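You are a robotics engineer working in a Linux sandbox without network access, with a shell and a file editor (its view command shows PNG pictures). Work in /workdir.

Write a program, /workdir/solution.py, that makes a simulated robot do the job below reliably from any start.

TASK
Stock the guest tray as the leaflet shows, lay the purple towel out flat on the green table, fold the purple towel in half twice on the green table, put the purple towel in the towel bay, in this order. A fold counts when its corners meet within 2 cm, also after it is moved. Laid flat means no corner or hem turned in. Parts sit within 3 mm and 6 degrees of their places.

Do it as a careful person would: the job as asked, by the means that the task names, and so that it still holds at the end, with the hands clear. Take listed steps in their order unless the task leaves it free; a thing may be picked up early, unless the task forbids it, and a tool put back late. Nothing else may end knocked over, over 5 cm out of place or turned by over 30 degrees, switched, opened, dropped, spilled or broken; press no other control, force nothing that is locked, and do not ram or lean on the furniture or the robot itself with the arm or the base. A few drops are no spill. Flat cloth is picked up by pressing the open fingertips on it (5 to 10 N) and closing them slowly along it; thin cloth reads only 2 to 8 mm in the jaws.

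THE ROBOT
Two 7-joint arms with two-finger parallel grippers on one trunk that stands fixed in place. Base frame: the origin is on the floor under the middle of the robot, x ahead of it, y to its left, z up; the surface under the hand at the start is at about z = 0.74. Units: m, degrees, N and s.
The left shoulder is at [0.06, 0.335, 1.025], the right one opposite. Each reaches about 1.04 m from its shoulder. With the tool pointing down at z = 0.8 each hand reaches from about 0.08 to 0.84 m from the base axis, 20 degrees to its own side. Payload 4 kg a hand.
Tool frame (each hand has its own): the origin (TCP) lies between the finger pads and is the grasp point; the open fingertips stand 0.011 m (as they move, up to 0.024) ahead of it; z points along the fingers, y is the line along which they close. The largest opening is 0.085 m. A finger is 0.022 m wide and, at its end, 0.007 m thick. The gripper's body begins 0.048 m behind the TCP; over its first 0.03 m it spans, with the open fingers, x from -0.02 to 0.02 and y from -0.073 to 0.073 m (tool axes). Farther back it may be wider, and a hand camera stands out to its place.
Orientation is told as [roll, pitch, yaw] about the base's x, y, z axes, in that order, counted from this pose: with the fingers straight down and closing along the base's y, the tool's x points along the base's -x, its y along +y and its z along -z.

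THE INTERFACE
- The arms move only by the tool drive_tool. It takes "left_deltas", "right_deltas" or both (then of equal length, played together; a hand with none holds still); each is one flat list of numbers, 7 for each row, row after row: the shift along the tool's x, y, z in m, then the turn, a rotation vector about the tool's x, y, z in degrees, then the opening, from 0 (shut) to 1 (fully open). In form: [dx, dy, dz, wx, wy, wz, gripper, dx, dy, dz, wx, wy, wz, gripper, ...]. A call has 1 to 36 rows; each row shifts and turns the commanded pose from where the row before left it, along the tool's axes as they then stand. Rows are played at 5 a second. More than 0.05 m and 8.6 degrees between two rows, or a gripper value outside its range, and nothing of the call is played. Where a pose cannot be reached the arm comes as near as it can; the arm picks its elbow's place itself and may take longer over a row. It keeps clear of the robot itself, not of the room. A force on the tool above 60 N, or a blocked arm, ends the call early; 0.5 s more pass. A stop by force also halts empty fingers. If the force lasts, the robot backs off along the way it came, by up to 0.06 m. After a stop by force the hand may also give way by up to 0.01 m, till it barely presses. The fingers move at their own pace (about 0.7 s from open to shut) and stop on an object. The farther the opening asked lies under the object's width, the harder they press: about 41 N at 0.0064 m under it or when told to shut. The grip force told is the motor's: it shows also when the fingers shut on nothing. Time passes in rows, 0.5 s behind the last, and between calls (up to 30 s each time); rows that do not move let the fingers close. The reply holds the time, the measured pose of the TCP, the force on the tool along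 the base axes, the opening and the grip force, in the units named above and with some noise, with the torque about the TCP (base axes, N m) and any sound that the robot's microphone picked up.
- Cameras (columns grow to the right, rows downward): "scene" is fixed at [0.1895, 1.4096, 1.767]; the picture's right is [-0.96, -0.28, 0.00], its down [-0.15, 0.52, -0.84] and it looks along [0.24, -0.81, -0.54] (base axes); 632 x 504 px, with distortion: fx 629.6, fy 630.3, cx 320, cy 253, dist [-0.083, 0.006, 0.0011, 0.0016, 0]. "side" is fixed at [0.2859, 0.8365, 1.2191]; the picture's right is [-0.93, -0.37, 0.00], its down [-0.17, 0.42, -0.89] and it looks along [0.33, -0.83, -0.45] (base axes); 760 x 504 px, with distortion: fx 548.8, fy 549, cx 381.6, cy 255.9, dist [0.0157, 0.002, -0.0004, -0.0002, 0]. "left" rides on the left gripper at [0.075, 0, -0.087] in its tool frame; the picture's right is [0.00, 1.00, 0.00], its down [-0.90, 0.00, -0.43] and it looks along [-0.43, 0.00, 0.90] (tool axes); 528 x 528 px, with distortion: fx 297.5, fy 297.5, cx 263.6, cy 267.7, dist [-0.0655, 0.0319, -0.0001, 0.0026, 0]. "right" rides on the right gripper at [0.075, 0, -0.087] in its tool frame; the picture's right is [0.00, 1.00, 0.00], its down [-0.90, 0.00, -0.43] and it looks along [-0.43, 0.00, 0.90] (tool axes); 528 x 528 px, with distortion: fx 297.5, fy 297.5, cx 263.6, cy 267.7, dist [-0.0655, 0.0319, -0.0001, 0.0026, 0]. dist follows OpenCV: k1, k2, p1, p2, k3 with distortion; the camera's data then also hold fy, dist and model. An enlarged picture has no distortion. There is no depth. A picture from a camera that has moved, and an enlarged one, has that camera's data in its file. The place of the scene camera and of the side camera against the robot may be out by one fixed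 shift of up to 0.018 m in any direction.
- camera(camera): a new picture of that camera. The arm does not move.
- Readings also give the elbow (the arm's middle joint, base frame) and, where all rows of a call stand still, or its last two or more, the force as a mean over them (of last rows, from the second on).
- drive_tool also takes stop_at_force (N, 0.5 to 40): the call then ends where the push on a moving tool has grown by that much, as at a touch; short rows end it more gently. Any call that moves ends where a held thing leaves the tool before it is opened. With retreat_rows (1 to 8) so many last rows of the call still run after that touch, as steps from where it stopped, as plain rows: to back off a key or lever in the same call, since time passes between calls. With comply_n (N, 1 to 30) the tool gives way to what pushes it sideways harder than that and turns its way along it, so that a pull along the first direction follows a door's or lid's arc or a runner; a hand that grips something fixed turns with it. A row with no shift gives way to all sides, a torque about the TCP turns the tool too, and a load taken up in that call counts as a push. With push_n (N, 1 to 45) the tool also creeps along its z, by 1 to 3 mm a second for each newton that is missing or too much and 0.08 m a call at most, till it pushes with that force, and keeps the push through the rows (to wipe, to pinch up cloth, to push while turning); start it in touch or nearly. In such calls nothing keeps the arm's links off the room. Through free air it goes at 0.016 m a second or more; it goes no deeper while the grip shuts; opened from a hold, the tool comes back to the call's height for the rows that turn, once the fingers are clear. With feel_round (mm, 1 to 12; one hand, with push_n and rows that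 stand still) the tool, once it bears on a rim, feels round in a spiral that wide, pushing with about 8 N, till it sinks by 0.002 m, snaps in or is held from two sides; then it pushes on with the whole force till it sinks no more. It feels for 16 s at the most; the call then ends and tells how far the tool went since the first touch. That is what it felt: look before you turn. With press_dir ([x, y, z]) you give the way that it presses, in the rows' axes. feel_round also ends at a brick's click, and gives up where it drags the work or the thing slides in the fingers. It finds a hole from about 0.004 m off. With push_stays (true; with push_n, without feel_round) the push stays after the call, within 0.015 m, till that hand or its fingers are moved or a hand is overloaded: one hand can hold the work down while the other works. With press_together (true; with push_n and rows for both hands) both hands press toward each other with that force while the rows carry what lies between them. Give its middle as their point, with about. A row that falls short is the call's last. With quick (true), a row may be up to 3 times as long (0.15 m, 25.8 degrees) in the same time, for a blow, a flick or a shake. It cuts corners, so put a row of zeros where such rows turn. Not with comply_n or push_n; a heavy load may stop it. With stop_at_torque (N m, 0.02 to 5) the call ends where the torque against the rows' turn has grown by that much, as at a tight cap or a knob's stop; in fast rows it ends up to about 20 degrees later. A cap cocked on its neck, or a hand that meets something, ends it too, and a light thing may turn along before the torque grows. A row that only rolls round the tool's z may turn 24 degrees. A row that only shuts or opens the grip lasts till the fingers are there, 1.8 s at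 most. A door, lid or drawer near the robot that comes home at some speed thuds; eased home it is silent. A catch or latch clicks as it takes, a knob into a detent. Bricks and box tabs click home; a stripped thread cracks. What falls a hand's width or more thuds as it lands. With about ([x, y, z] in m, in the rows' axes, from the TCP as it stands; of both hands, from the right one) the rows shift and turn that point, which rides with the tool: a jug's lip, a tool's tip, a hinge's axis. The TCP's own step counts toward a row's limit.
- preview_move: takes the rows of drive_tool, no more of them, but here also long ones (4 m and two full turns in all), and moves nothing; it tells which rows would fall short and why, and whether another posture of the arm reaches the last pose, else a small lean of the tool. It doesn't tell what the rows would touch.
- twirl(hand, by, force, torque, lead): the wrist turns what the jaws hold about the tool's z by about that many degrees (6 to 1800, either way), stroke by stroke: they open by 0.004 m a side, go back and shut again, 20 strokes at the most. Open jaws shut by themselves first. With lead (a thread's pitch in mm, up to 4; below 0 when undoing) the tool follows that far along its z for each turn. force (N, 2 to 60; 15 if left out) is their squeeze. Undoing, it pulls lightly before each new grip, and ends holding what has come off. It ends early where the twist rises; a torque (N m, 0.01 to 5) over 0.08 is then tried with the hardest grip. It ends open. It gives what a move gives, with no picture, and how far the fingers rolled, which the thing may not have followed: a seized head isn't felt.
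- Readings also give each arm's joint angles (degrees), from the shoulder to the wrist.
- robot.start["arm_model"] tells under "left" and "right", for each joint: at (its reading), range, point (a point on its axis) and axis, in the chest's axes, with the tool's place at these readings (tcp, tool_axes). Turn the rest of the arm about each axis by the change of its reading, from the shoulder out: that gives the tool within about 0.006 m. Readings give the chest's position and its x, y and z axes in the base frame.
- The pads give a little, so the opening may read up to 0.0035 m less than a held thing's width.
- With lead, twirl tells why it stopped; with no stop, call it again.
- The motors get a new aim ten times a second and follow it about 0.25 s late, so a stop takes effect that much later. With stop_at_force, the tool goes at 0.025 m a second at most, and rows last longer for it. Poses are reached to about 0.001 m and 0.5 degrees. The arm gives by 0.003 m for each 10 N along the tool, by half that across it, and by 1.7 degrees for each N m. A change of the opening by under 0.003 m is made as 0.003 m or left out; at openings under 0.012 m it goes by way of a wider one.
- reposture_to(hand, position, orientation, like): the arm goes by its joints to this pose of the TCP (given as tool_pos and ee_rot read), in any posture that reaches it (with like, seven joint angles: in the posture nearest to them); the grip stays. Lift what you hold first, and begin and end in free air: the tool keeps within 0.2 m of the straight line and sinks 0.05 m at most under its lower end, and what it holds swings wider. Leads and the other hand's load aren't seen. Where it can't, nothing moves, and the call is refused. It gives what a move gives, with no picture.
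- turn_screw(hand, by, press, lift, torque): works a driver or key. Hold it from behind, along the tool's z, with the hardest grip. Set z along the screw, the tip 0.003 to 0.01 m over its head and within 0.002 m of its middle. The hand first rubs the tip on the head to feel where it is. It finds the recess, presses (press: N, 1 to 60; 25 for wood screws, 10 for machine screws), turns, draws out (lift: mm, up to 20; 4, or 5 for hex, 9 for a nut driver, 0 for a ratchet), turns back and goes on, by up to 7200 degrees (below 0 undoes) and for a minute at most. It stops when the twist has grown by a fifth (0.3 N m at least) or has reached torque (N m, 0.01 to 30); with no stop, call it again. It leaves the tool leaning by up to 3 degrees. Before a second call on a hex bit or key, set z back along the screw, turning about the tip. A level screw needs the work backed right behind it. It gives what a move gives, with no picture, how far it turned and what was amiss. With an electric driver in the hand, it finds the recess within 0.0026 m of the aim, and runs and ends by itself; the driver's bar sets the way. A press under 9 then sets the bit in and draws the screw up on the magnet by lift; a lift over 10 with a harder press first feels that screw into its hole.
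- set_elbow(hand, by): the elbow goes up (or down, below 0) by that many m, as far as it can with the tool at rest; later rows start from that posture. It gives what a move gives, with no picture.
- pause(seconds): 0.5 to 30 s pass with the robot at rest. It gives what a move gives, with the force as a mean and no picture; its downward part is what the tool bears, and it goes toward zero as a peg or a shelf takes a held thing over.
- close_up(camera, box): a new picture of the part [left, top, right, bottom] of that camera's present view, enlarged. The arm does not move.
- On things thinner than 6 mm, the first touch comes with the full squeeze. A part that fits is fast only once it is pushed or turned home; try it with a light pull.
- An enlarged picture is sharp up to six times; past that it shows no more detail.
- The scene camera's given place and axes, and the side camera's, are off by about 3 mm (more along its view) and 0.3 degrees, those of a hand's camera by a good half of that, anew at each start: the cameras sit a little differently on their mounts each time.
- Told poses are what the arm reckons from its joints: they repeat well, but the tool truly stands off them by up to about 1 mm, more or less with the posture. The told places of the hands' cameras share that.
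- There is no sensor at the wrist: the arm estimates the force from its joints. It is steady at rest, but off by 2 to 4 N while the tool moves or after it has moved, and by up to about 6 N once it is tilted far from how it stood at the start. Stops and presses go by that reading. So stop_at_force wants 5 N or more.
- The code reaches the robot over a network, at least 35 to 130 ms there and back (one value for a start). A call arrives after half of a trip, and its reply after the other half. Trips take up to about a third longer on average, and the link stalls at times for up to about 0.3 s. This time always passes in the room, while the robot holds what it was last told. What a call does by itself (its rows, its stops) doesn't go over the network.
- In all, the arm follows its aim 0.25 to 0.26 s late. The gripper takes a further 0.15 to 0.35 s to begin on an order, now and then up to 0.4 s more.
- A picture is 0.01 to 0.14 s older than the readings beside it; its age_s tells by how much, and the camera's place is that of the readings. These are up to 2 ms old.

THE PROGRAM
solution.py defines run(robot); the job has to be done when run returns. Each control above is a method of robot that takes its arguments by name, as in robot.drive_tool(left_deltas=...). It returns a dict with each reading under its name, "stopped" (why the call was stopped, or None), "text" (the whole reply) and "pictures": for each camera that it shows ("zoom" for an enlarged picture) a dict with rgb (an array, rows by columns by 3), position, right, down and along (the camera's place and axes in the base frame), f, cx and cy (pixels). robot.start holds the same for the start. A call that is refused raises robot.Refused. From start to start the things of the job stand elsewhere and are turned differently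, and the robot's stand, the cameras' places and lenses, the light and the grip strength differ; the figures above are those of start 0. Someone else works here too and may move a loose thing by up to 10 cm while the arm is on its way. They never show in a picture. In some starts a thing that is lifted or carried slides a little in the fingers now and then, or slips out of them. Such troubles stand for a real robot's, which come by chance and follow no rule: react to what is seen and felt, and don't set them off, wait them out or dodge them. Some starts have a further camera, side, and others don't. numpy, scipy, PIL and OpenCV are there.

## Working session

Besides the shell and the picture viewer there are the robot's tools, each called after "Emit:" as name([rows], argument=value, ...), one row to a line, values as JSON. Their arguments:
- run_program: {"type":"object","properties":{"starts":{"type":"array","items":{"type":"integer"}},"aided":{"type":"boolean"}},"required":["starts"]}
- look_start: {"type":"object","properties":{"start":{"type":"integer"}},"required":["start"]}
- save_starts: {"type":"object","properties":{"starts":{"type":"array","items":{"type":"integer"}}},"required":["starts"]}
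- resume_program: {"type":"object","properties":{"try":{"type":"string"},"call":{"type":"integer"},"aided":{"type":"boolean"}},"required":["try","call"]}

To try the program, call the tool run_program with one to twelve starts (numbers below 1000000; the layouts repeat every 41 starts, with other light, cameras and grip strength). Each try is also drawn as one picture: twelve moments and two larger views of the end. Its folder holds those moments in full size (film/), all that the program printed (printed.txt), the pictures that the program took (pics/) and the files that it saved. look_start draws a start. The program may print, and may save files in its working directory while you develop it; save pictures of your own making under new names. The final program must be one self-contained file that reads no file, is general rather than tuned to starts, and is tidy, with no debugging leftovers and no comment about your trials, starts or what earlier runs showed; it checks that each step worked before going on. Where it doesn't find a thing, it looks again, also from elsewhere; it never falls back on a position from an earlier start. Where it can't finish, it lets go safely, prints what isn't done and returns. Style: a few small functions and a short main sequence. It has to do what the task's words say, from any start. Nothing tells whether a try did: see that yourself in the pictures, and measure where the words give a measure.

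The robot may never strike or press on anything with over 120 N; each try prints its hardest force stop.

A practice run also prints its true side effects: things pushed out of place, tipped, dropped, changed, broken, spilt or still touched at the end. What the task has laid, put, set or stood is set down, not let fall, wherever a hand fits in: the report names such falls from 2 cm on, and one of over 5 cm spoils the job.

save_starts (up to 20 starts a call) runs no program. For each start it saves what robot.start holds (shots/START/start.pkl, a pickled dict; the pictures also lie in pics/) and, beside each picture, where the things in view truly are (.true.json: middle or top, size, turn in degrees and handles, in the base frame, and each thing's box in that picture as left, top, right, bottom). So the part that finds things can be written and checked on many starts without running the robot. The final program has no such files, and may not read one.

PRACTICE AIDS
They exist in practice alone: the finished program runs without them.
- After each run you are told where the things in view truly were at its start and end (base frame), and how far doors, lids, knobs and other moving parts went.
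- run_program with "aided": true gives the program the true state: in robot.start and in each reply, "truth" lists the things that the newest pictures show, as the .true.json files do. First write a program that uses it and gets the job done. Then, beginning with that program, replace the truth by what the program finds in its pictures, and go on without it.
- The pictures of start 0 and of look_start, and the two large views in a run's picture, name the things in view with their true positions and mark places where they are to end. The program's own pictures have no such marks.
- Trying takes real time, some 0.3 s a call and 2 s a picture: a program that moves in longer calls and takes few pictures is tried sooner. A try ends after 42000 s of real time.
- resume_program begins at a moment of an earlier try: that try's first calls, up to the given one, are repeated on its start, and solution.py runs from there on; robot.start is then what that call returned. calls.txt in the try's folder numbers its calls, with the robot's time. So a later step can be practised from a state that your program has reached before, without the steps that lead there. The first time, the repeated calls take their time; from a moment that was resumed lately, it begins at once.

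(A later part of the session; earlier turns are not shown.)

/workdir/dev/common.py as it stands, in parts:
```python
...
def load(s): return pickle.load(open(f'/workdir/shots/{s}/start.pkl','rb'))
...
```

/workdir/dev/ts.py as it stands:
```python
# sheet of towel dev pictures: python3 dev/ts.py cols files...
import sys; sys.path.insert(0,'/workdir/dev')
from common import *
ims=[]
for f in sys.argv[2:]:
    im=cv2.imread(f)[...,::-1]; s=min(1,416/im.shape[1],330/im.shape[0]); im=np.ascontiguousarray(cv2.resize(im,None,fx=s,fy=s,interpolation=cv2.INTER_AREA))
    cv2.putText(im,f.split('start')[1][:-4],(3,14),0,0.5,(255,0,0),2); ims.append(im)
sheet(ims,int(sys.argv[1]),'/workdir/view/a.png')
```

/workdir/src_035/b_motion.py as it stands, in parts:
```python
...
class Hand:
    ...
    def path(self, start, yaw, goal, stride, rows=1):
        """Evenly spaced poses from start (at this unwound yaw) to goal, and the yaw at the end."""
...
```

View /workdir/view/a.png

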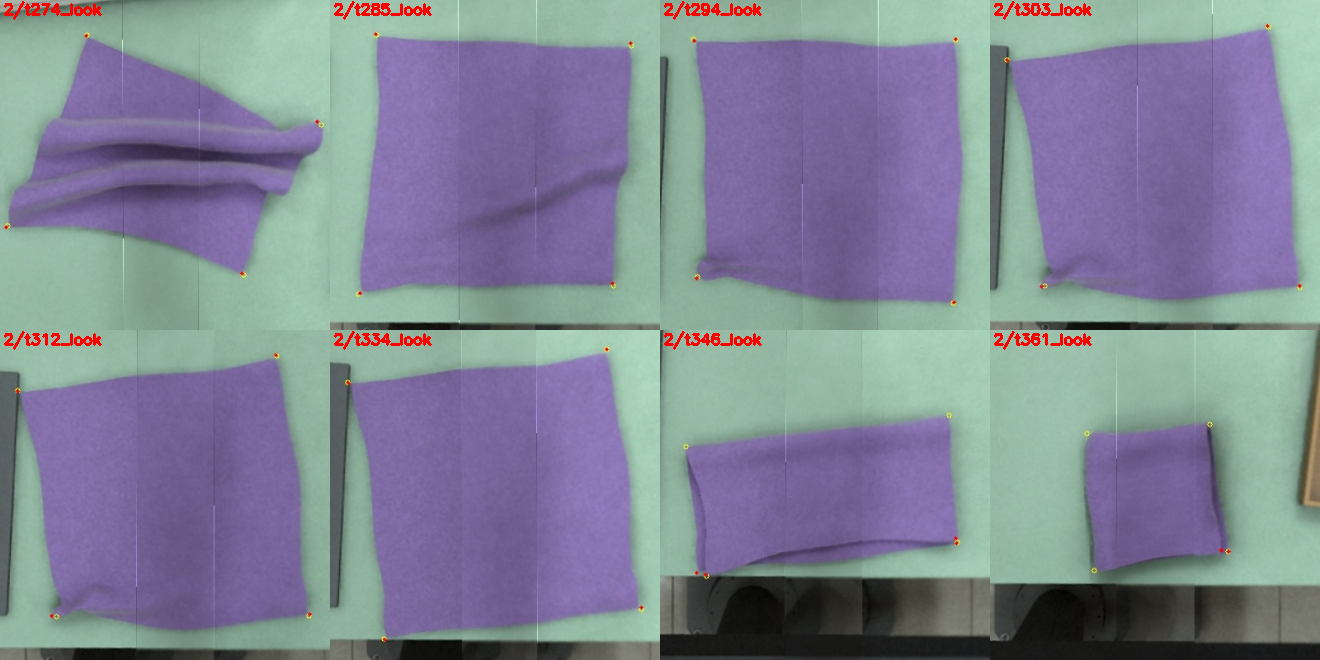

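```bash
cd /workdir && cat dev/fl.py; python3 dev/fl.py 035; python3 dev/fl.py 036
```

```text
# fold log: absolute motion of corners through the folds
import sys,re,glob,numpy as np
for d in sorted(glob.glob(f'/workdir/runs/{sys.argv[1]}_start*')):
    L=open(d+'/log.txt').read().split('\n'); ev=[]
    for a,b in zip(L,L[1:]):
        m=re.search(r'TOWEL (\w+)',a)
        if m and 'true' in b: ev.append((m.group(1),np.array(eval(re.search(r'true (\[\[.*\]\])',b).group(1))),re.findall(r"'(?:left|right)', ([0-9.]+)",a)))
    print('#',d.split('/')[-1])
    for i,e in enumerate(ev):
        if e[0]=='turned' and i+1<len(ev):
            c0=ev[i-2][1]; two=len(ev[i-1][2])==2; right=(c0[2]-c0[1])*[1,1,0]; right=right/np.linalg.norm(right); ax=np.array([np.cross(right,[0,0,1]),right,[0,0,1]]).T
            f=lambda q:str(np.int32(np.round(q)).tolist()).replace(' ','')
            if two: print(' f1 w',ev[i-1][2],'B,C onward: pinch',f(((ev[i-1][1]-c0)@ax)[1:3,0]),'turn',f(((e[1]-c0)@ax)[1:3,0]),'rel',f(((ev[i+1][1]-c0)@ax)[1:3,0]),'| A-B0,D-C0 held',f((e[1][[0,3]]-c0[1:3])@ax[:,:2]),'end',f((ev[i+1][1][[0,3]]-c0[1:3])@ax[:,:2]))
            else: print(' f2 w',ev[i-1][2],'pinch AB',f((ev[i-1][1]-c0)[:2]@ax),'held-C0',f((e[1]-c0[2])@ax),'end-C0',f((ev[i+1][1]-c0[2])@ax[:,:2]))
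    # pairwise spreads before and after the stow, in the packet's axes
    for name in ('look','stowed'):
        e=[x for x in ev if x[0]==name][-1:]
        if e:
            c=e[0][1]; D=np.linalg.norm(c[:,None,:2]-c[None,:,:2],axis=-1); print(' ',name,'AB CD AD BC AC BD',np.int32(np.round([D[0,1],D[2,3],D[0,3],D[1,2],D[0,2],D[1,3]])).tolist(),'z',(c[:,2]-740).tolist(),end='')
    print(''.join('\n  '+l[:200] for l in L if 'stopped' in l or 'Trouble' in l))
# 035_start0
 f1 w ['0.0044', '0.004'] B,C onward: pinch [-3,-1] turn [-3,-1] rel [-3,-1] | A-B0,D-C0 held [[-46,14],[-44,3]] end [[-2,9],[-1,3]]
 f2 w ['0.0072'] pinch AB [[-5,14,19],[-31,6,0]] held-C0 [[6,-9,55],[-10,-63,29],[0,0,0],[1,1,12]] end-C0 [[9,14],[2,13],[0,-1],[2,1]]
  look AB CD AD BC AC BD [7, 3, 15, 14, 18, 12] z [9, 21, 3, 8]  stowed AB CD AD BC AC BD [6, 8, 10, 17, 16, 9] z [17, 24, 8, 13]
  [255 466 1666] Trouble: Trouble('the tray is no longer where it was')
# 035_start10
 f1 w ['0.0061', '0.0065'] B,C onward: pinch [-5,-2] turn [-2,5] rel [-9,5] | A-B0,D-C0 held [[-44,13],[-45,2]] end [[-41,-5],[-7,0]]
 f2 w ['0.0084'] pinch AB [[17,17,1],[-14,2,0]] held-C0 [[-3,-28,46],[-11,-76,32],[0,0,0],[-11,1,19]] end-C0 [[2,-11],[6,-13],[0,0],[-7,2]]
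  look AB CD AD BC AC BD [4, 7, 16, 14, 12, 20] z [16, 27, 3, 12]  stowed AB CD AD BC AC BD [9, 12, 3, 16, 14, 11] z [16, 31, 8, 11]
  [216 372 1430] stopped: stopped in row 5 (right hand): the held thing left the tool; the commanded pose is now the measured one []
  [216 372 1430] Trouble: Trouble('stopped in row 5 (right hand): the held thing left the tool; the commanded pose is now the measured one')
  [234 399 1503] stopped: stopped in row 10 (right hand): the held thing left the tool; the commanded pose is now the measured one []
  [234 399 1503] Trouble: Trouble('stopped in row 10 (right hand): the held thing left the tool; the commanded pose is now the measured one')
  [252 430 1630] stopped: stopped in row 24 (right hand): the held thing left the tool; the commanded pose is now the measured one []
  [252 430 1630] Trouble: Trouble('stopped in row 24 (right hand): the held thing left the tool; the commanded pose is now the measured one')
  [282 479 1768] stopped: stopped in row 30 (right hand): the held thing left the tool; the commanded pose is now the measured one []
  [282 479 1768] Trouble: Trouble('stopped in row 30 (right hand): the held thing left the tool; the commanded pose is now the measured one')
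  [336 589 2112] Trouble: Trouble('the tray is no longer where it was')
  [366 655 2341] Trouble: Trouble('the tray is no longer where it was')
  [396 712 2518] Trouble: Trouble('the tray is no longer where it was')
  [424 768 2672] Trouble: Trouble('the tray is no longer where it was')
  [452 817 2840] stopped: stopped in row 5 (right hand): the held thing left the tool; the commanded pose is now the measured one []
  [452 817 2840] Trouble: Trouble('stopped in row 5 (right hand): the held thing left the tool; the commanded pose is now the measured one')
  [511 957 3862] Trouble: Trouble('the towel does not lie flat')
# 035_start11
 f1 w ['0.0044', '0.0044'] B,C onward: pinch [-2,-1] turn [-2,-1] rel [-2,-1] | A-B0,D-C0 held [[-47,13],[-44,2]] end [[-6,8],[-1,2]]
 f2 w ['0.0067'] pinch AB [[-3,12,5],[-24,5,0]] held-C0 [[2,-21,50],[-14,-89,23],[0,0,0],[0,1,17]] end-C0 [[7,-2],[3,-10],[0,0],[3,2]]
  look AB CD AD BC AC BD [9, 4, 6, 10, 7, 12] z [13, 27, 3, 9]  stowed AB CD AD BC AC BD [6, 12, 3, 12, 10, 9] z [18, 31, 8, 12]
# 035_start13
 f1 w ['0.0048', '0.0044'] B,C onward: pinch [1,0] turn [2,1] rel [2,3] | A-B0,D-C0 held [[-49,14],[-46,5]] end [[-5,6],[-2,4]]
 f2 w ['0.0067'] pinch AB [[-5,18,19],[-27,3,0]] held-C0 [[-2,-23,59],[-13,-84,23],[1,1,0],[-4,3,17]] end-C0 [[-1,7],[4,-2],[1,1],[-1,4]]
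  look AB CD AD BC AC BD [10, 4, 3, 4, 6, 8] z [13, 21, 3, 8]  stowed AB CD AD BC AC BD [11, 10, 4, 7, 7, 15] z [17, 25, 8, 12]
  [275 484 1747] Trouble: Trouble('the tray is no longer where it was')
  [304 535 1887] Trouble: Trouble('the tray is no longer where it was')
# 035_start15
  look AB CD AD BC AC BD [292, 160, 256, 117, 386, 142] z [3, 3, -4, 63]  stowed AB CD AD BC AC BD [292, 160, 256, 117, 386, 142] z [3, 3, -4, 63]
  [275 522 1886] Trouble: Trouble('the tray is no longer where it was')
  [304 576 2056] Trouble: Trouble('the tray is no longer where it was')
  [333 631 2231] Trouble: Trouble('the tray is no longer where it was')
  [363 691 2439] Trouble: Trouble('the tray is no longer where it was')
  [365 700 2528] stopped: stopped in row 4 (right hand): the force on the tool passed its limit at 77 N (the readings are from after the stop); the commanded pose is now the measured one []
  [382 726 2656] Trouble: Trouble('the body wash is no longer where it was')
  [397 749 2769] stopped: the left hand fell short ['left hand out of reach, approached as far as the arm can: row 5 (row 5: the arm would meet the other arm; short by 0.021 m and 2.0 degrees)']
  [397 749 2769] Trouble: Trouble('the left hand fell short')
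  [399 752 2780] stopped: the left hand fell short ['left hand out of reach, approached as far as the arm can: row 3 (row 3: the arm would meet the other arm; short by 0.006 m and 0.0 degrees)']
  [399 752 2780] Trouble: Trouble('the left hand fell short')
  [401 754 2790] stopped: the left hand fell short ['left hand out of reach, approached as far as the arm can: row 1 (row 1: the arm would meet the other arm; short by 0.017 m and 0.0 degrees)']
  [401 754 2790] Trouble: Trouble('the left hand fell short')
  [403 756 2798] stopped: the left hand fell short ['left hand out of reach, approached as far as the arm can: row 1 (row 1: the arm would meet the other arm; short by 0.017 m and 0.0 degrees)']
  [403 756 2798] Trouble: Trouble('the left hand fell short')
  [405 758 2805] stopped: the left hand fell short ['left hand out of reach, approached as far as the arm can: row 1 (row 1: the arm would meet the other arm; short by 0.017 m and 0.0 degrees)']
  [405 758 2805] Trouble: Trouble('the left hand fell short')
  [407 760 2811] stopped: the left hand fell short ['left hand out of reach, approached as far as the arm can: row 1 (row 1: the arm would meet the other arm; short by 0.017 m and 0.0 degrees)']
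  [408 761 2815] stopped: stopped in row 4 (left hand): the force on the tool passed its limit at 60 N (the readings are from after the stop); the commanded pose is now the measured one []
  [408 761 2815] Trouble: Trouble('stopped in row 4 (left hand): the force on the tool passed its limit at 60 N (the readings are from after the stop); the commanded pose is now the measured one')
  [420 775 2855] Trouble: Trouble('the towel is not folded in half')
  [432 791 2907] Trouble: Trouble('the towel is not folded in half')
  [444 806 2960] Trouble: Trouble('the towel is not folded in half')
  [456 819 3000] Trouble: Trouble('the towel is not folded in half')
  [470 836 3054] Trouble: Trouble('the towel is not folded in half twice')
  [484 857 3110] Trouble: Trouble('the towel is not folded in half twice')
  [498 874 3150] Trouble: Trouble('the towel is not folded in half twice')
  [512 891 3198] Trouble: Trouble('the towel is not folded in half twice')
  [526 908 3249] Trouble: Trouble('the towel is not folded in half twice')
  [537 924 3297] Trouble: Trouble('the towel does not lie within the bay')
  [548 940 3344] Trouble: Trouble('the towel does not lie within the bay')
  [559 952 3380] Trouble: Trouble('the towel does not lie within the bay')
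  [570 966 3418] Trouble: Trouble('the towel does not lie within the bay')
  [581 981 3464] Trouble: Trouble('the towel does not lie within the bay')
# 035_start20
 f1 w ['0.0045', '0.004'] B,C onward: pinch [0,-4] turn [0,-4] rel [0,-3] | A-B0,D-C0 held [[-49,17],[-45,4]] end [[-1,12],[-2,3]]
 f2 w ['0.0075'] pinch AB [[0,21,21],[-22,1,0]] held-C0 [[1,-25,59],[-16,-88,26],[0,0,0],[2,0,12]] end-C0 [[2,6],[7,-3],[0,0],[3,0]]
  look AB CD AD BC AC BD [10, 3, 6, 8, 6, 5] z [13, 24, 3, 8]  stowed AB CD AD BC AC BD [12, 6, 3, 6, 9, 9] z [19, 28, 8, 13]
  [59 113 430] stopped: stopped in row 8 (right hand): the held thing left the tool; the commanded pose is now the measured one []
  [59 113 430] Trouble: Trouble('stopped in row 8 (right hand): the held thing left the tool; the commanded pose is now the measured one')
  [174 295 1132] Trouble: Trouble('the toothbrush box would not go into its seat')
  [220 379 1379] stopped: stopped in row 5 (left hand): the held thing left the tool; the commanded pose is now the measured one []
  [220 379 1379] Trouble: Trouble('stopped in row 5 (left hand): the held thing left the tool; the commanded pose is now the measured one')
  [352 616 2108] Trouble: Trouble('the tray is no longer where it was')
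# 035_start24
  look AB CD AD BC AC BD [308, 236, 299, 303, 405, 404] z [3, 34, 17, 15]  stowed AB CD AD BC AC BD [308, 236, 299, 303, 405, 404] z [3, 34, 17, 15]
  [56 97 388] Trouble: Trouble('the cup could not be stood up')
  [110 187 747] Trouble: Trouble('the cup could not be stood up')
  [164 277 1050] Trouble: Trouble('the cup could not be stood up')
  [180 299 1122] stopped: stopped in row 6 (left hand): the held thing left the tool; the commanded pose is now the measured one []
  [180 299 1122] Trouble: Trouble('stopped in row 6 (left hand): the held thing left the tool; the commanded pose is now the measured one')
  [236 393 1418] Trouble: Trouble('the cup could not be stood up')
  [274 455 1587] Trouble: Trouble('the lid does not sit in its place')
  [286 466 1632] Trouble: Trouble('neither hand can get at the lid')
  [324 530 1797] Trouble: Trouble('the lid does not sit in its place')
  [342 558 1875] stopped: stopped in row 10 (right hand): the held thing left the tool; the commanded pose is now the measured one []
  [342 558 1875] Trouble: Trouble('stopped in row 10 (right hand): the held thing left the tool; the commanded pose is now the measured one')
  [356 578 1932] Trouble: Trouble('the lid lies otherwise than it seemed')
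  [490 869 2894] Trouble: Trouble('the soap dish could not be stood up')
  [555 1034 3384] Trouble: Trouble('the soap dish could not be stood up')
  [619 1195 3831] Trouble: Trouble('the soap dish could not be stood up')
  [683 1355 4319] Trouble: Trouble('the soap dish could not be stood up')
  [747 1520 4750] Trouble: Trouble('the soap dish could not be stood up')
  [807 1603 4990] Trouble: Trouble('the soap would not go into its seat')
  [873 1698 5347] Trouble: Trouble('the soap would not go into its seat')
  [939 1793 5758] Trouble: Trouble('the soap would not go into its seat')
  [1005 1888 6016] Trouble: Trouble('the soap would not go into its seat')
  [1050 1972 6268] stopped: the right hand fell short ['right hand out of reach, approached as far as the arm can: row 2 (row 2: joint 4 at its end (1 is at the shoulder); short by 0.004 m and 6.0 degre
  [1050 1972 6268] Trouble: Trouble('the right hand fell short')
  [1146 2161 6816] stopped: the left hand fell short []
  [1146 2161 6816] Trouble: Trouble('the left hand fell short')
  [1148 2165 6840] stopped: the left hand fell short []
  [1148 2165 6840] Trouble: Trouble('the left hand fell short')
  [1174 2208 7018] stopped: the left hand fell short []
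  [1174 2208 7018] Trouble: Trouble('the left hand fell short')
  [1176 2212 7047] stopped: the left hand fell short []
  [1176 2212 7047] Trouble: Trouble('the left hand fell short')
  [1202 2253 7227] stopped: stopped in row 3 (left hand): the force on the tool passed its limit at 61 N (the readings are from after the stop); the commanded pose is now the measured one []
  [1202 2253 7227] Trouble: Trouble('stopped in row 3 (left hand): the force on the tool passed its limit at 61 N (the readings are from after the stop); the commanded pose is now the measured one')
  [1218 2272 7297] Trouble: Trouble('the towel is not folded in half')
  [1230 2286 7340] Trouble: Trouble('the towel is not folded in half')
  [1242 2302 7388] Trouble: Trouble('the towel is not folded in half')
  [1254 2317 7432] Trouble: Trouble('the towel is not folded in half')
  [1266 2331 7473] Trouble: Trouble('the towel is not folded in half')
  [1281 2354 7537] Trouble: Trouble('the towel is not folded in half twice')
  [1295 2372 7592] Trouble: Trouble('the towel is not folded in half twice')
  [1309 2391 7648] Trouble: Trouble('the towel is not folded in half twice')
  [1323 2408 7697] Trouble: Trouble('the towel is not folded in half twice')
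  [1337 2426 7742] Trouble: Trouble('the towel is not folded in half twice')
  [1348 2440 7774] Trouble: Trouble('the towel does not lie within the bay')
  [1359 2453 7810] Trouble: Trouble('the towel does not lie within the bay')
  [1370 2465 7843] Trouble: Trouble('the towel does not lie within the bay')
  [1381 2478 7874] Trouble: Trouble('the towel does not lie within the bay')
  [1392 2492 7908] Trouble: Trouble('the towel does not lie within the bay')
# 036_start10
 f1 w ['0.004', '0.0044'] B,C onward: pinch [0,0] turn [0,0] rel [0,1] | A-B0,D-C0 held [[-46,12],[-43,3]] end [[-3,9],[0,4]]
 f2 w ['0.008'] pinch AB [[-5,8,10],[-23,3,0]] held-C0 [[6,-18,55],[-19,-86,23],[0,0,0],[0,3,18]] end-C0 [[9,7],[11,-2],[0,0],[3,3]]
  look AB CD AD BC AC BD [10, 4, 7, 11, 11, 10] z [13, 22, 3, 8]  stowed AB CD AD BC AC BD [23, 6, 9, 17, 7, 14] z [14, 35, 8, 13]
  [18 37 98] stopped: stopped in row 7 (left hand): the held thing left the tool; the commanded pose is now the measured one []
  [18 37 98] Trouble: Trouble('stopped in row 7 (left hand): the held thing left the tool; the commanded pose is now the measured one')
  [176 307 803] stopped: stopped in row 7 (left hand): the held thing left the tool; the commanded pose is now the measured one []
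  [176 307 803] Trouble: Trouble('stopped in row 7 (left hand): the held thing left the tool; the commanded pose is now the measured one')
# 036_start15
 f1 w ['0.0043', '0.006'] B,C onward: pinch [-1,-1] turn [-1,-1] rel [-1,-1] | A-B0,D-C0 held [[-47,7],[-45,-1]] end [[-4,4],[0,-2]]
 f2 w ['0.0079'] pinch AB [[-10,6,1],[-23,4,0]] held-C0 [[4,-33,56],[-10,-87,24],[0,0,0],[2,-3,12]] end-C0 [[5,-1],[2,-13],[0,0],[3,-3]]
  look AB CD AD BC AC BD [15, 10, 5, 12, 6, 20] z [19, 40, 8, 11]
  [286 517 1500] stopped: the right hand fell short []
  [286 517 1500] Trouble: Trouble('the right hand fell short')
  [288 521 1518] stopped: the right hand fell short []
  [288 521 1518] Trouble: Trouble('the right hand fell short')
  [390 727 2556] stopped: the right hand fell short ['right hand out of reach, approached as far as the arm can: row 11 (row 11: joint 4 at its end (1 is at the shoulder); short by 0.009 m and 0.0 degre
  [390 727 2556] Trouble: Trouble('the right hand fell short')
  [410 759 2640] stopped: the right hand fell short ['right hand out of reach, approached as far as the arm can: row 1 (row 1: joint 4 at its end (1 is at the shoulder); short by 0.014 m and 0.0 degrees
  [410 759 2640] Trouble: Trouble('the right hand fell short')
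  [431 797 2728] stopped: the right hand fell short ['right hand out of reach, approached as far as the arm can: row 1 (row 1: joint 4 at its end (1 is at the shoulder); short by 0.012 m and 0.0 degrees
  [431 797 2728] Trouble: Trouble('the right hand fell short')
# 036_start2
 f1 w ['0.0046', '0.0046'] B,C onward: pinch [0,0] turn [0,0] rel [-2,1] | A-B0,D-C0 held [[-47,13],[-46,2]] end [[1,9],[-5,2]]
 f2 w ['0.0063'] pinch AB [[-11,10,15],[-26,6,0]] held-C0 [[-3,-16,58],[-15,-71,23],[0,2,0],[-5,2,17]] end-C0 [[2,11],[0,2],[0,2],[-1,2]]
  look AB CD AD BC AC BD [9, 1, 9, 0, 9, 1] z [12, 23, 3, 9]  stowed AB CD AD BC AC BD [11, 4, 7, 10, 6, 14] z [18, 27, 8, 13]
  [318 605 2233] Trouble: Trouble('the towel does not lie flat')
# 036_start24
 f1 w ['0.0044', '0.004'] B,C onward: pinch [0,0] turn [0,1] rel [-1,3] | A-B0,D-C0 held [[-49,17],[-44,4]] end [[-5,11],[-3,5]]
 f2 w ['0.0072'] pinch AB [[-4,17,19],[-24,3,0]] held-C0 [[1,-31,58],[-17,-88,24],[1,0,0],[-5,3,12]] end-C0 [[1,6],[2,-1],[1,0],[-3,3]]
  look AB CD AD BC AC BD [7, 5, 5, 1, 6, 6] z [13, 23, 3, 8]  stowed AB CD AD BC AC BD [6, 16, 5, 5, 11, 11] z [18, 27, 8, 13]
  [14 22 84] Trouble: Trouble('the cup is no longer where it was')
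  [271 458 1342] stopped: stopped in row 5 (left hand): the held thing left the tool; the commanded pose is now the measured one []
  [271 458 1342] Trouble: Trouble('stopped in row 5 (left hand): the held thing left the tool; the commanded pose is now the measured one')
# 036_start27

  [18 36 116] stopped: stopped in row 22 (left hand): the held thing left the tool; the commanded pose is now the measured one []
  [18 36 116] Trouble: Trouble('stopped in row 22 (left hand): the held thing left the tool; the commanded pose is now the measured one')
  [32 59 180] Trouble: Trouble('the cup lies otherwise than it seemed')
  [64 130 359] stopped: stopped in row 13 (left hand): the arm was blocked (forearm on something outside); the commanded pose is now the measured one []
  [64 130 359] Trouble: Trouble('stopped in row 13 (left hand): the arm was blocked (forearm on something outside); the commanded pose is now the measured one')
  [65 133 366] stopped: stopped in row 8 (left hand): the arm was blocked (forearm on something outside); the commanded pose is now the measured one []
  [66 135 374] stopped: stopped in row 9 (left hand): the arm was blocked (forearm on something outside); the commanded pose is now the measured one []
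  [166 297 804] stopped: stopped in row 9 (left hand): the held thing left the tool; the commanded pose is now the measured one []
  [166 297 804] Trouble: Trouble('stopped in row 9 (left hand): the held thing left the tool; the commanded pose is now the measured one')
  [179 323 869] stopped: the right hand fell short ['right hand out of reach, approached as far as the arm can: row 19 (row 19: the arm would meet the other arm; short by 0.011 m and 2.0 degrees)']
  [179 323 869] Trouble: Trouble('the right hand fell short')
  [181 327 877] stopped: the right hand fell short ['right hand out of reach, approached as far as the arm can: row 2 (row 2: the arm would meet the other arm; short by 0.017 m and 0.0 degrees)']
  [181 327 877] Trouble: Trouble('the right hand fell short')
  [183 329 880] stopped: the right hand fell short ['right hand out of reach, approached as far as the arm can: row 1 (row 1: the arm would meet the other arm; short by 0.008 m and 0.0 degrees)']
  [183 329 880] Trouble: Trouble('the right hand fell short')
  [185 331 884] stopped: the right hand fell short ['right hand out of reach, approached as far as the arm can: row 1 (row 1: the arm would meet the other arm; short by 0.017 m and 0.0 degrees)']
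  [185 331 884] Trouble: Trouble('the right hand fell short')
  [187 333 888] stopped: the right hand fell short ['right hand out of reach, approached as far as the arm can: row 1 (row 1: the arm would meet the other arm; short by 0.017 m and 0.0 degrees)']
  [187 333 888] Trouble: Trouble('the right hand fell short')
  [190 336 895] stopped: the right hand fell short ['right hand out of reach, approached as far as the arm can: row 1 (row 1: the arm would meet the other arm; short by 0.017 m and 0.0 degrees)']
# 036_start3
 f1 w ['0.0044', '0.0039'] B,C onward: pinch [0,-2] turn [0,-2] rel [0,-2] | A-B0,D-C0 held [[-47,9],[-44,-1]] end [[-1,5],[0,1]]
 f2 w ['0.0073'] pinch AB [[-9,12,13],[-25,5,-2]] held-C0 [[7,-25,56],[-5,-74,23],[1,1,0],[4,0,12]] end-C0 [[6,10],[9,-6],[1,1],[5,0]]
  look AB CD AD BC AC BD [16, 4, 10, 11, 10, 7] z [12, 23, 3, 8]  stowed AB CD AD BC AC BD [14, 9, 7, 7, 16, 7] z [16, 26, 8, 13]
# 036_start7
 f1 w ['0.0067', '0.0047'] B,C onward: pinch [-4,-1] turn [-4,0] rel [-5,1] | A-B0,D-C0 held [[-46,12],[-45,6]] end [[-16,13],[-7,5]]
 f2 w ['0.0073'] pinch AB [[4,19,12],[-27,2,0]] held-C0 [[-1,-54,57],[-20,-104,22],[1,1,0],[-7,4,18]] end-C0 [[0,-15],[6,-19],[2,1],[-4,5]]
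  look AB CD AD BC AC BD [7, 7, 21, 21, 16, 26] z [16, 23, 3, 14]  stowed AB CD AD BC AC BD [9, 13, 26, 19, 13, 32] z [19, 26, 8, 15]
  [14 22 82] Trouble: Trouble('the cup is no longer where it was')
  [32 51 164] stopped: stopped in row 29 (left hand): the held thing left the tool; the commanded pose is now the measured one []
  [32 51 164] Trouble: Trouble('stopped in row 29 (left hand): the held thing left the tool; the commanded pose is now the measured one')
  [257 454 1315] Trouble: Trouble('the soap does not sit in its place')
  [275 481 1391] Trouble: Trouble('the fingers missed the soap')
  [293 508 1465] Trouble: Trouble('the fingers missed the soap')
  [307 527 1524] Trouble: Trouble('the soap lies otherwise than it seemed')
  [321 548 1578] Trouble: Trouble('the soap lies otherwise than it seemed')
  [383 673 1915] stopped: the right hand fell short ['right hand out of reach, approached as far as the arm can: row 26 (row 26: joint 7 at its end (1 is at the shoulder); short by 0.019 m and 0.0 degre
  [383 673 1915] Trouble: Trouble('the right hand fell short')
  [384 674 1919] stopped: the right hand fell short ['right hand out of reach, approached as far as the arm can: row 2 (row 2: joint 7 at its end (1 is at the shoulder); short by 0.009 m and 0.0 degrees
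  [418 740 2092] Trouble: Trouble('something is in the way of the shampoo')
  [474 856 2415] stopped: stopped in row 9 (left hand): the held thing left the tool; the commanded pose is now the measured one []
  [474 856 2415] Trouble: Trouble('stopped in row 9 (left hand): the held thing left the tool; the commanded pose is now the measured one')
```

```bash
cd /workdir && python3 - <<'E'
import sys; sys.path.insert(0,'dev')
from lib import *
d=load(0)
for h in('left','right'):
    m=d['arm_model'][h]
    print(h, m.keys() if isinstance(m,dict) else type(m))
    js=m['joints'] if isinstance(m,dict) and 'joints' in m else m
    print([j['range'] for j in js])
E
grep -h "in bay\|stow options\|\] bay" runs/03[56]_start*/log.txt | cut -c1-330 | grep -v "inf, -inf, -inf, -inf, -inf, -inf, -inf, -inf, -inf, -inf, -inf, -inf, -inf, -inf, -inf, -inf, -inf, -inf, -inf, -inf, -inf, -inf, -inf, -inf, -inf, -inf, -inf, -inf, -inf, -inf, -inf, -inf\]" | sed 's/np.float64(\([^)]*\))/\1/g' | cut -c1-200| head -50
python3 dev/ts.py 5 runs/036_start*/t*_stowed.jpg runs/035_start{0,10,11,13,20}/t*_stowed.jpg
```

```text
left dict_keys(['at', 'range', 'point', 'axis', 'slides', 'tcp', 'tool_axes'])
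[343 634 2521] stow options [0.0097, 0.0081, 0.0065, 0.0049, 0.0115, 0.0082, -inf, -inf, 0.0133, 0.0084, -inf, -inf, 0.0079, 0.0063, 0.0047, np.float6
[352 664 2836] bay [ 617.9 -469.   745. ] yaw 19.6 tilt 0.0 outward [ 0.34 -0.94  0.  ]
[354 669 2848] in bay [-84, -82, -5] [85, 87, -5]
[554 1026 4238] stow options [-inf, -inf, -inf, -inf, -inf, -inf, -inf, -inf, -inf, -inf, -inf, -inf, -inf, -inf, -inf, -inf, np.float64(-
[563 1055 4492] bay [ 762.4 -649.4  745. ] yaw 28.5 tilt 0.0 outward [ 0.48 -0.88  0.  ]
[565 1059 4503] in bay [-88, -104, -5] [95, 72, -5]
[320 584 2429] stow options [-inf, -inf, -inf, -inf, -inf, -inf, -inf, -inf, -inf, -inf, -inf, -inf, -inf, -inf, -inf, -inf, np.float64(-i
[330 615 2814] bay [ 452.2 -565.7  745. ] yaw -51.0 tilt 0.0 outward [ 0.63 -0.78  0.  ]
[333 624 2843] in bay [-86, -86, -5] [89, 86, -5]
[382 667 2514] stow options [-inf, 0.0057, 0.007, 0.0053, -inf, 0.0032, -0.0083, -inf, 0.0075, -inf, -inf, -inf, -inf, -inf, 0.003, 0.0029
[391 695 2807] bay [ 754.4 -443.7  745. ] yaw 78.0 tilt 0.0 outward [-0.21 -0.98  0.  ]
[393 701 2826] in bay [-91, -91, -5] [91, 89, -5]
[537 924 3297] in bay [95, -52, -5] [231, 257, -5]
[548 940 3344] in bay [94, -51, -5] [231, 258, -5]
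[559 952 3380] in bay [95, -51, -5] [231, 255, -5]
[570 966 3418] in bay [94, -51, -5] [231, 258, -5]
[581 981 3464] in bay [95, -51, -5] [231, 257, -5]
[440 778 2931] stow options [-inf, -inf, -inf, -inf, -inf, -inf, -inf, -inf, -inf, -inf, -inf, -inf, -inf, -inf, -inf, -inf, np.float64(0.
[449 806 3199] bay [ 536.6 -580.2  745. ] yaw -41.2 tilt 0.0 outward [-0.66 -0.75  0.  ]
[451 812 3213] in bay [-87, -71, -5] [85, 94, -5]
[1348 2440 7774] in bay [-381, -179, -5] [-148, 86, -5]
[1359 2453 7810] in bay [-379, -179, -5] [-149, 86, -5]
[1370 2465 7843] in bay [-371, -179, -5] [-149, 84, -5]
[1381 2478 7874] in bay [-383, -179, -5] [-149, 86, -5]
[1392 2492 7908] in bay [-379, -179, -5] [-149, 86, -5]
[317 559 1663] stow options [-inf, -inf, -inf, -inf, -inf, -inf, -inf, -inf, -inf, -inf, -inf, -inf, -inf, -inf, -inf, -inf, np.float64(-i
[326 590 1953] bay [ 762.1 -649.4  745. ] yaw 28.5 tilt 0.0 outward [ 0.48 -0.88  0.  ]
[328 595 1962] in bay [-93, -99, -5] [96, 83, -5]
[381 698 2268] stow options [-inf, -inf, -inf, 0.0004, -inf, -inf, -inf, -0.0166, -inf, -inf, -0.0016, -0.0029, -inf, -inf, -inf, -0.0026,
[406 746 2612] stow options [-inf, -inf, -inf, -inf, -inf, -inf, -inf, -inf, -inf, -inf, -inf, -inf, -inf, -inf, -inf, -inf, np.float64(-i
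[427 785 2704] stow options [-inf, -inf, -inf, -inf, -inf, -inf, -inf, -inf, -inf, -inf, -inf, -inf, -inf, -inf, -inf, -inf, np.float64(-i
[361 669 2554] stow options [-inf, -inf, -inf, -inf, -inf, -inf, -inf, -inf, -inf, -inf, -inf, -inf, -inf, -inf, -inf, -inf, np.float64(-i
[370 700 2797] bay [ 451.4 -485.6  745. ] yaw -97.1 tilt 0.0 outward [-0.12 -0.99  0.  ]
[373 710 2821] in bay [-85, -87, -5] [93, 87, -5]
[363 629 2107] stow options [-inf, -inf, -0.0008, -inf, -0.0016, -0.0032, -0.0048, -0.0064, 0.0002, -0.0014, -0.003, -inf, 0.002, -inf, -inf, np.float
[372 654 2313] bay [ 601.2 -311.5  745. ] yaw -96.5 tilt 0.0 outward [-0.11 -0.99  0.  ]
[374 660 2329] in bay [-87, -84, -5] [91, 93, -5]
[281 511 1638] stow options [-inf, -inf, -inf, -inf, -inf, -inf, -inf, -inf, -inf, -inf, -inf, -inf, -inf, -inf, -inf, -inf, np.float64(-i
[290 536 1861] bay [ 506.8 -522.1  745. ] yaw -109.1 tilt 0.0 outward [-0.33 -0.94  0.  ]
[292 538 1867] in bay [-90, -86, -5] [87, 87, -5]
[558 1002 3108] stow options [0.0064, 0.0048, 0.0032, -inf, 0.0082, 0.0066, 0.005, 0.0034, 0.01, 0.0072, -inf, -inf, 0.0118, -inf, -inf, np.float64(-i
[567 1029 3339] bay [ 571.2 -515.8  745. ] yaw -82.9 tilt 0.0 outward [ 0.12 -0.99  0.  ]
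[569 1034 3349] in bay [-88, -89, -5] [90, 85, -5]Traceback (most recent call last):
  File "<stdin>", line 8, in <module>
TypeError: string indices must be integers, not 'str'
```

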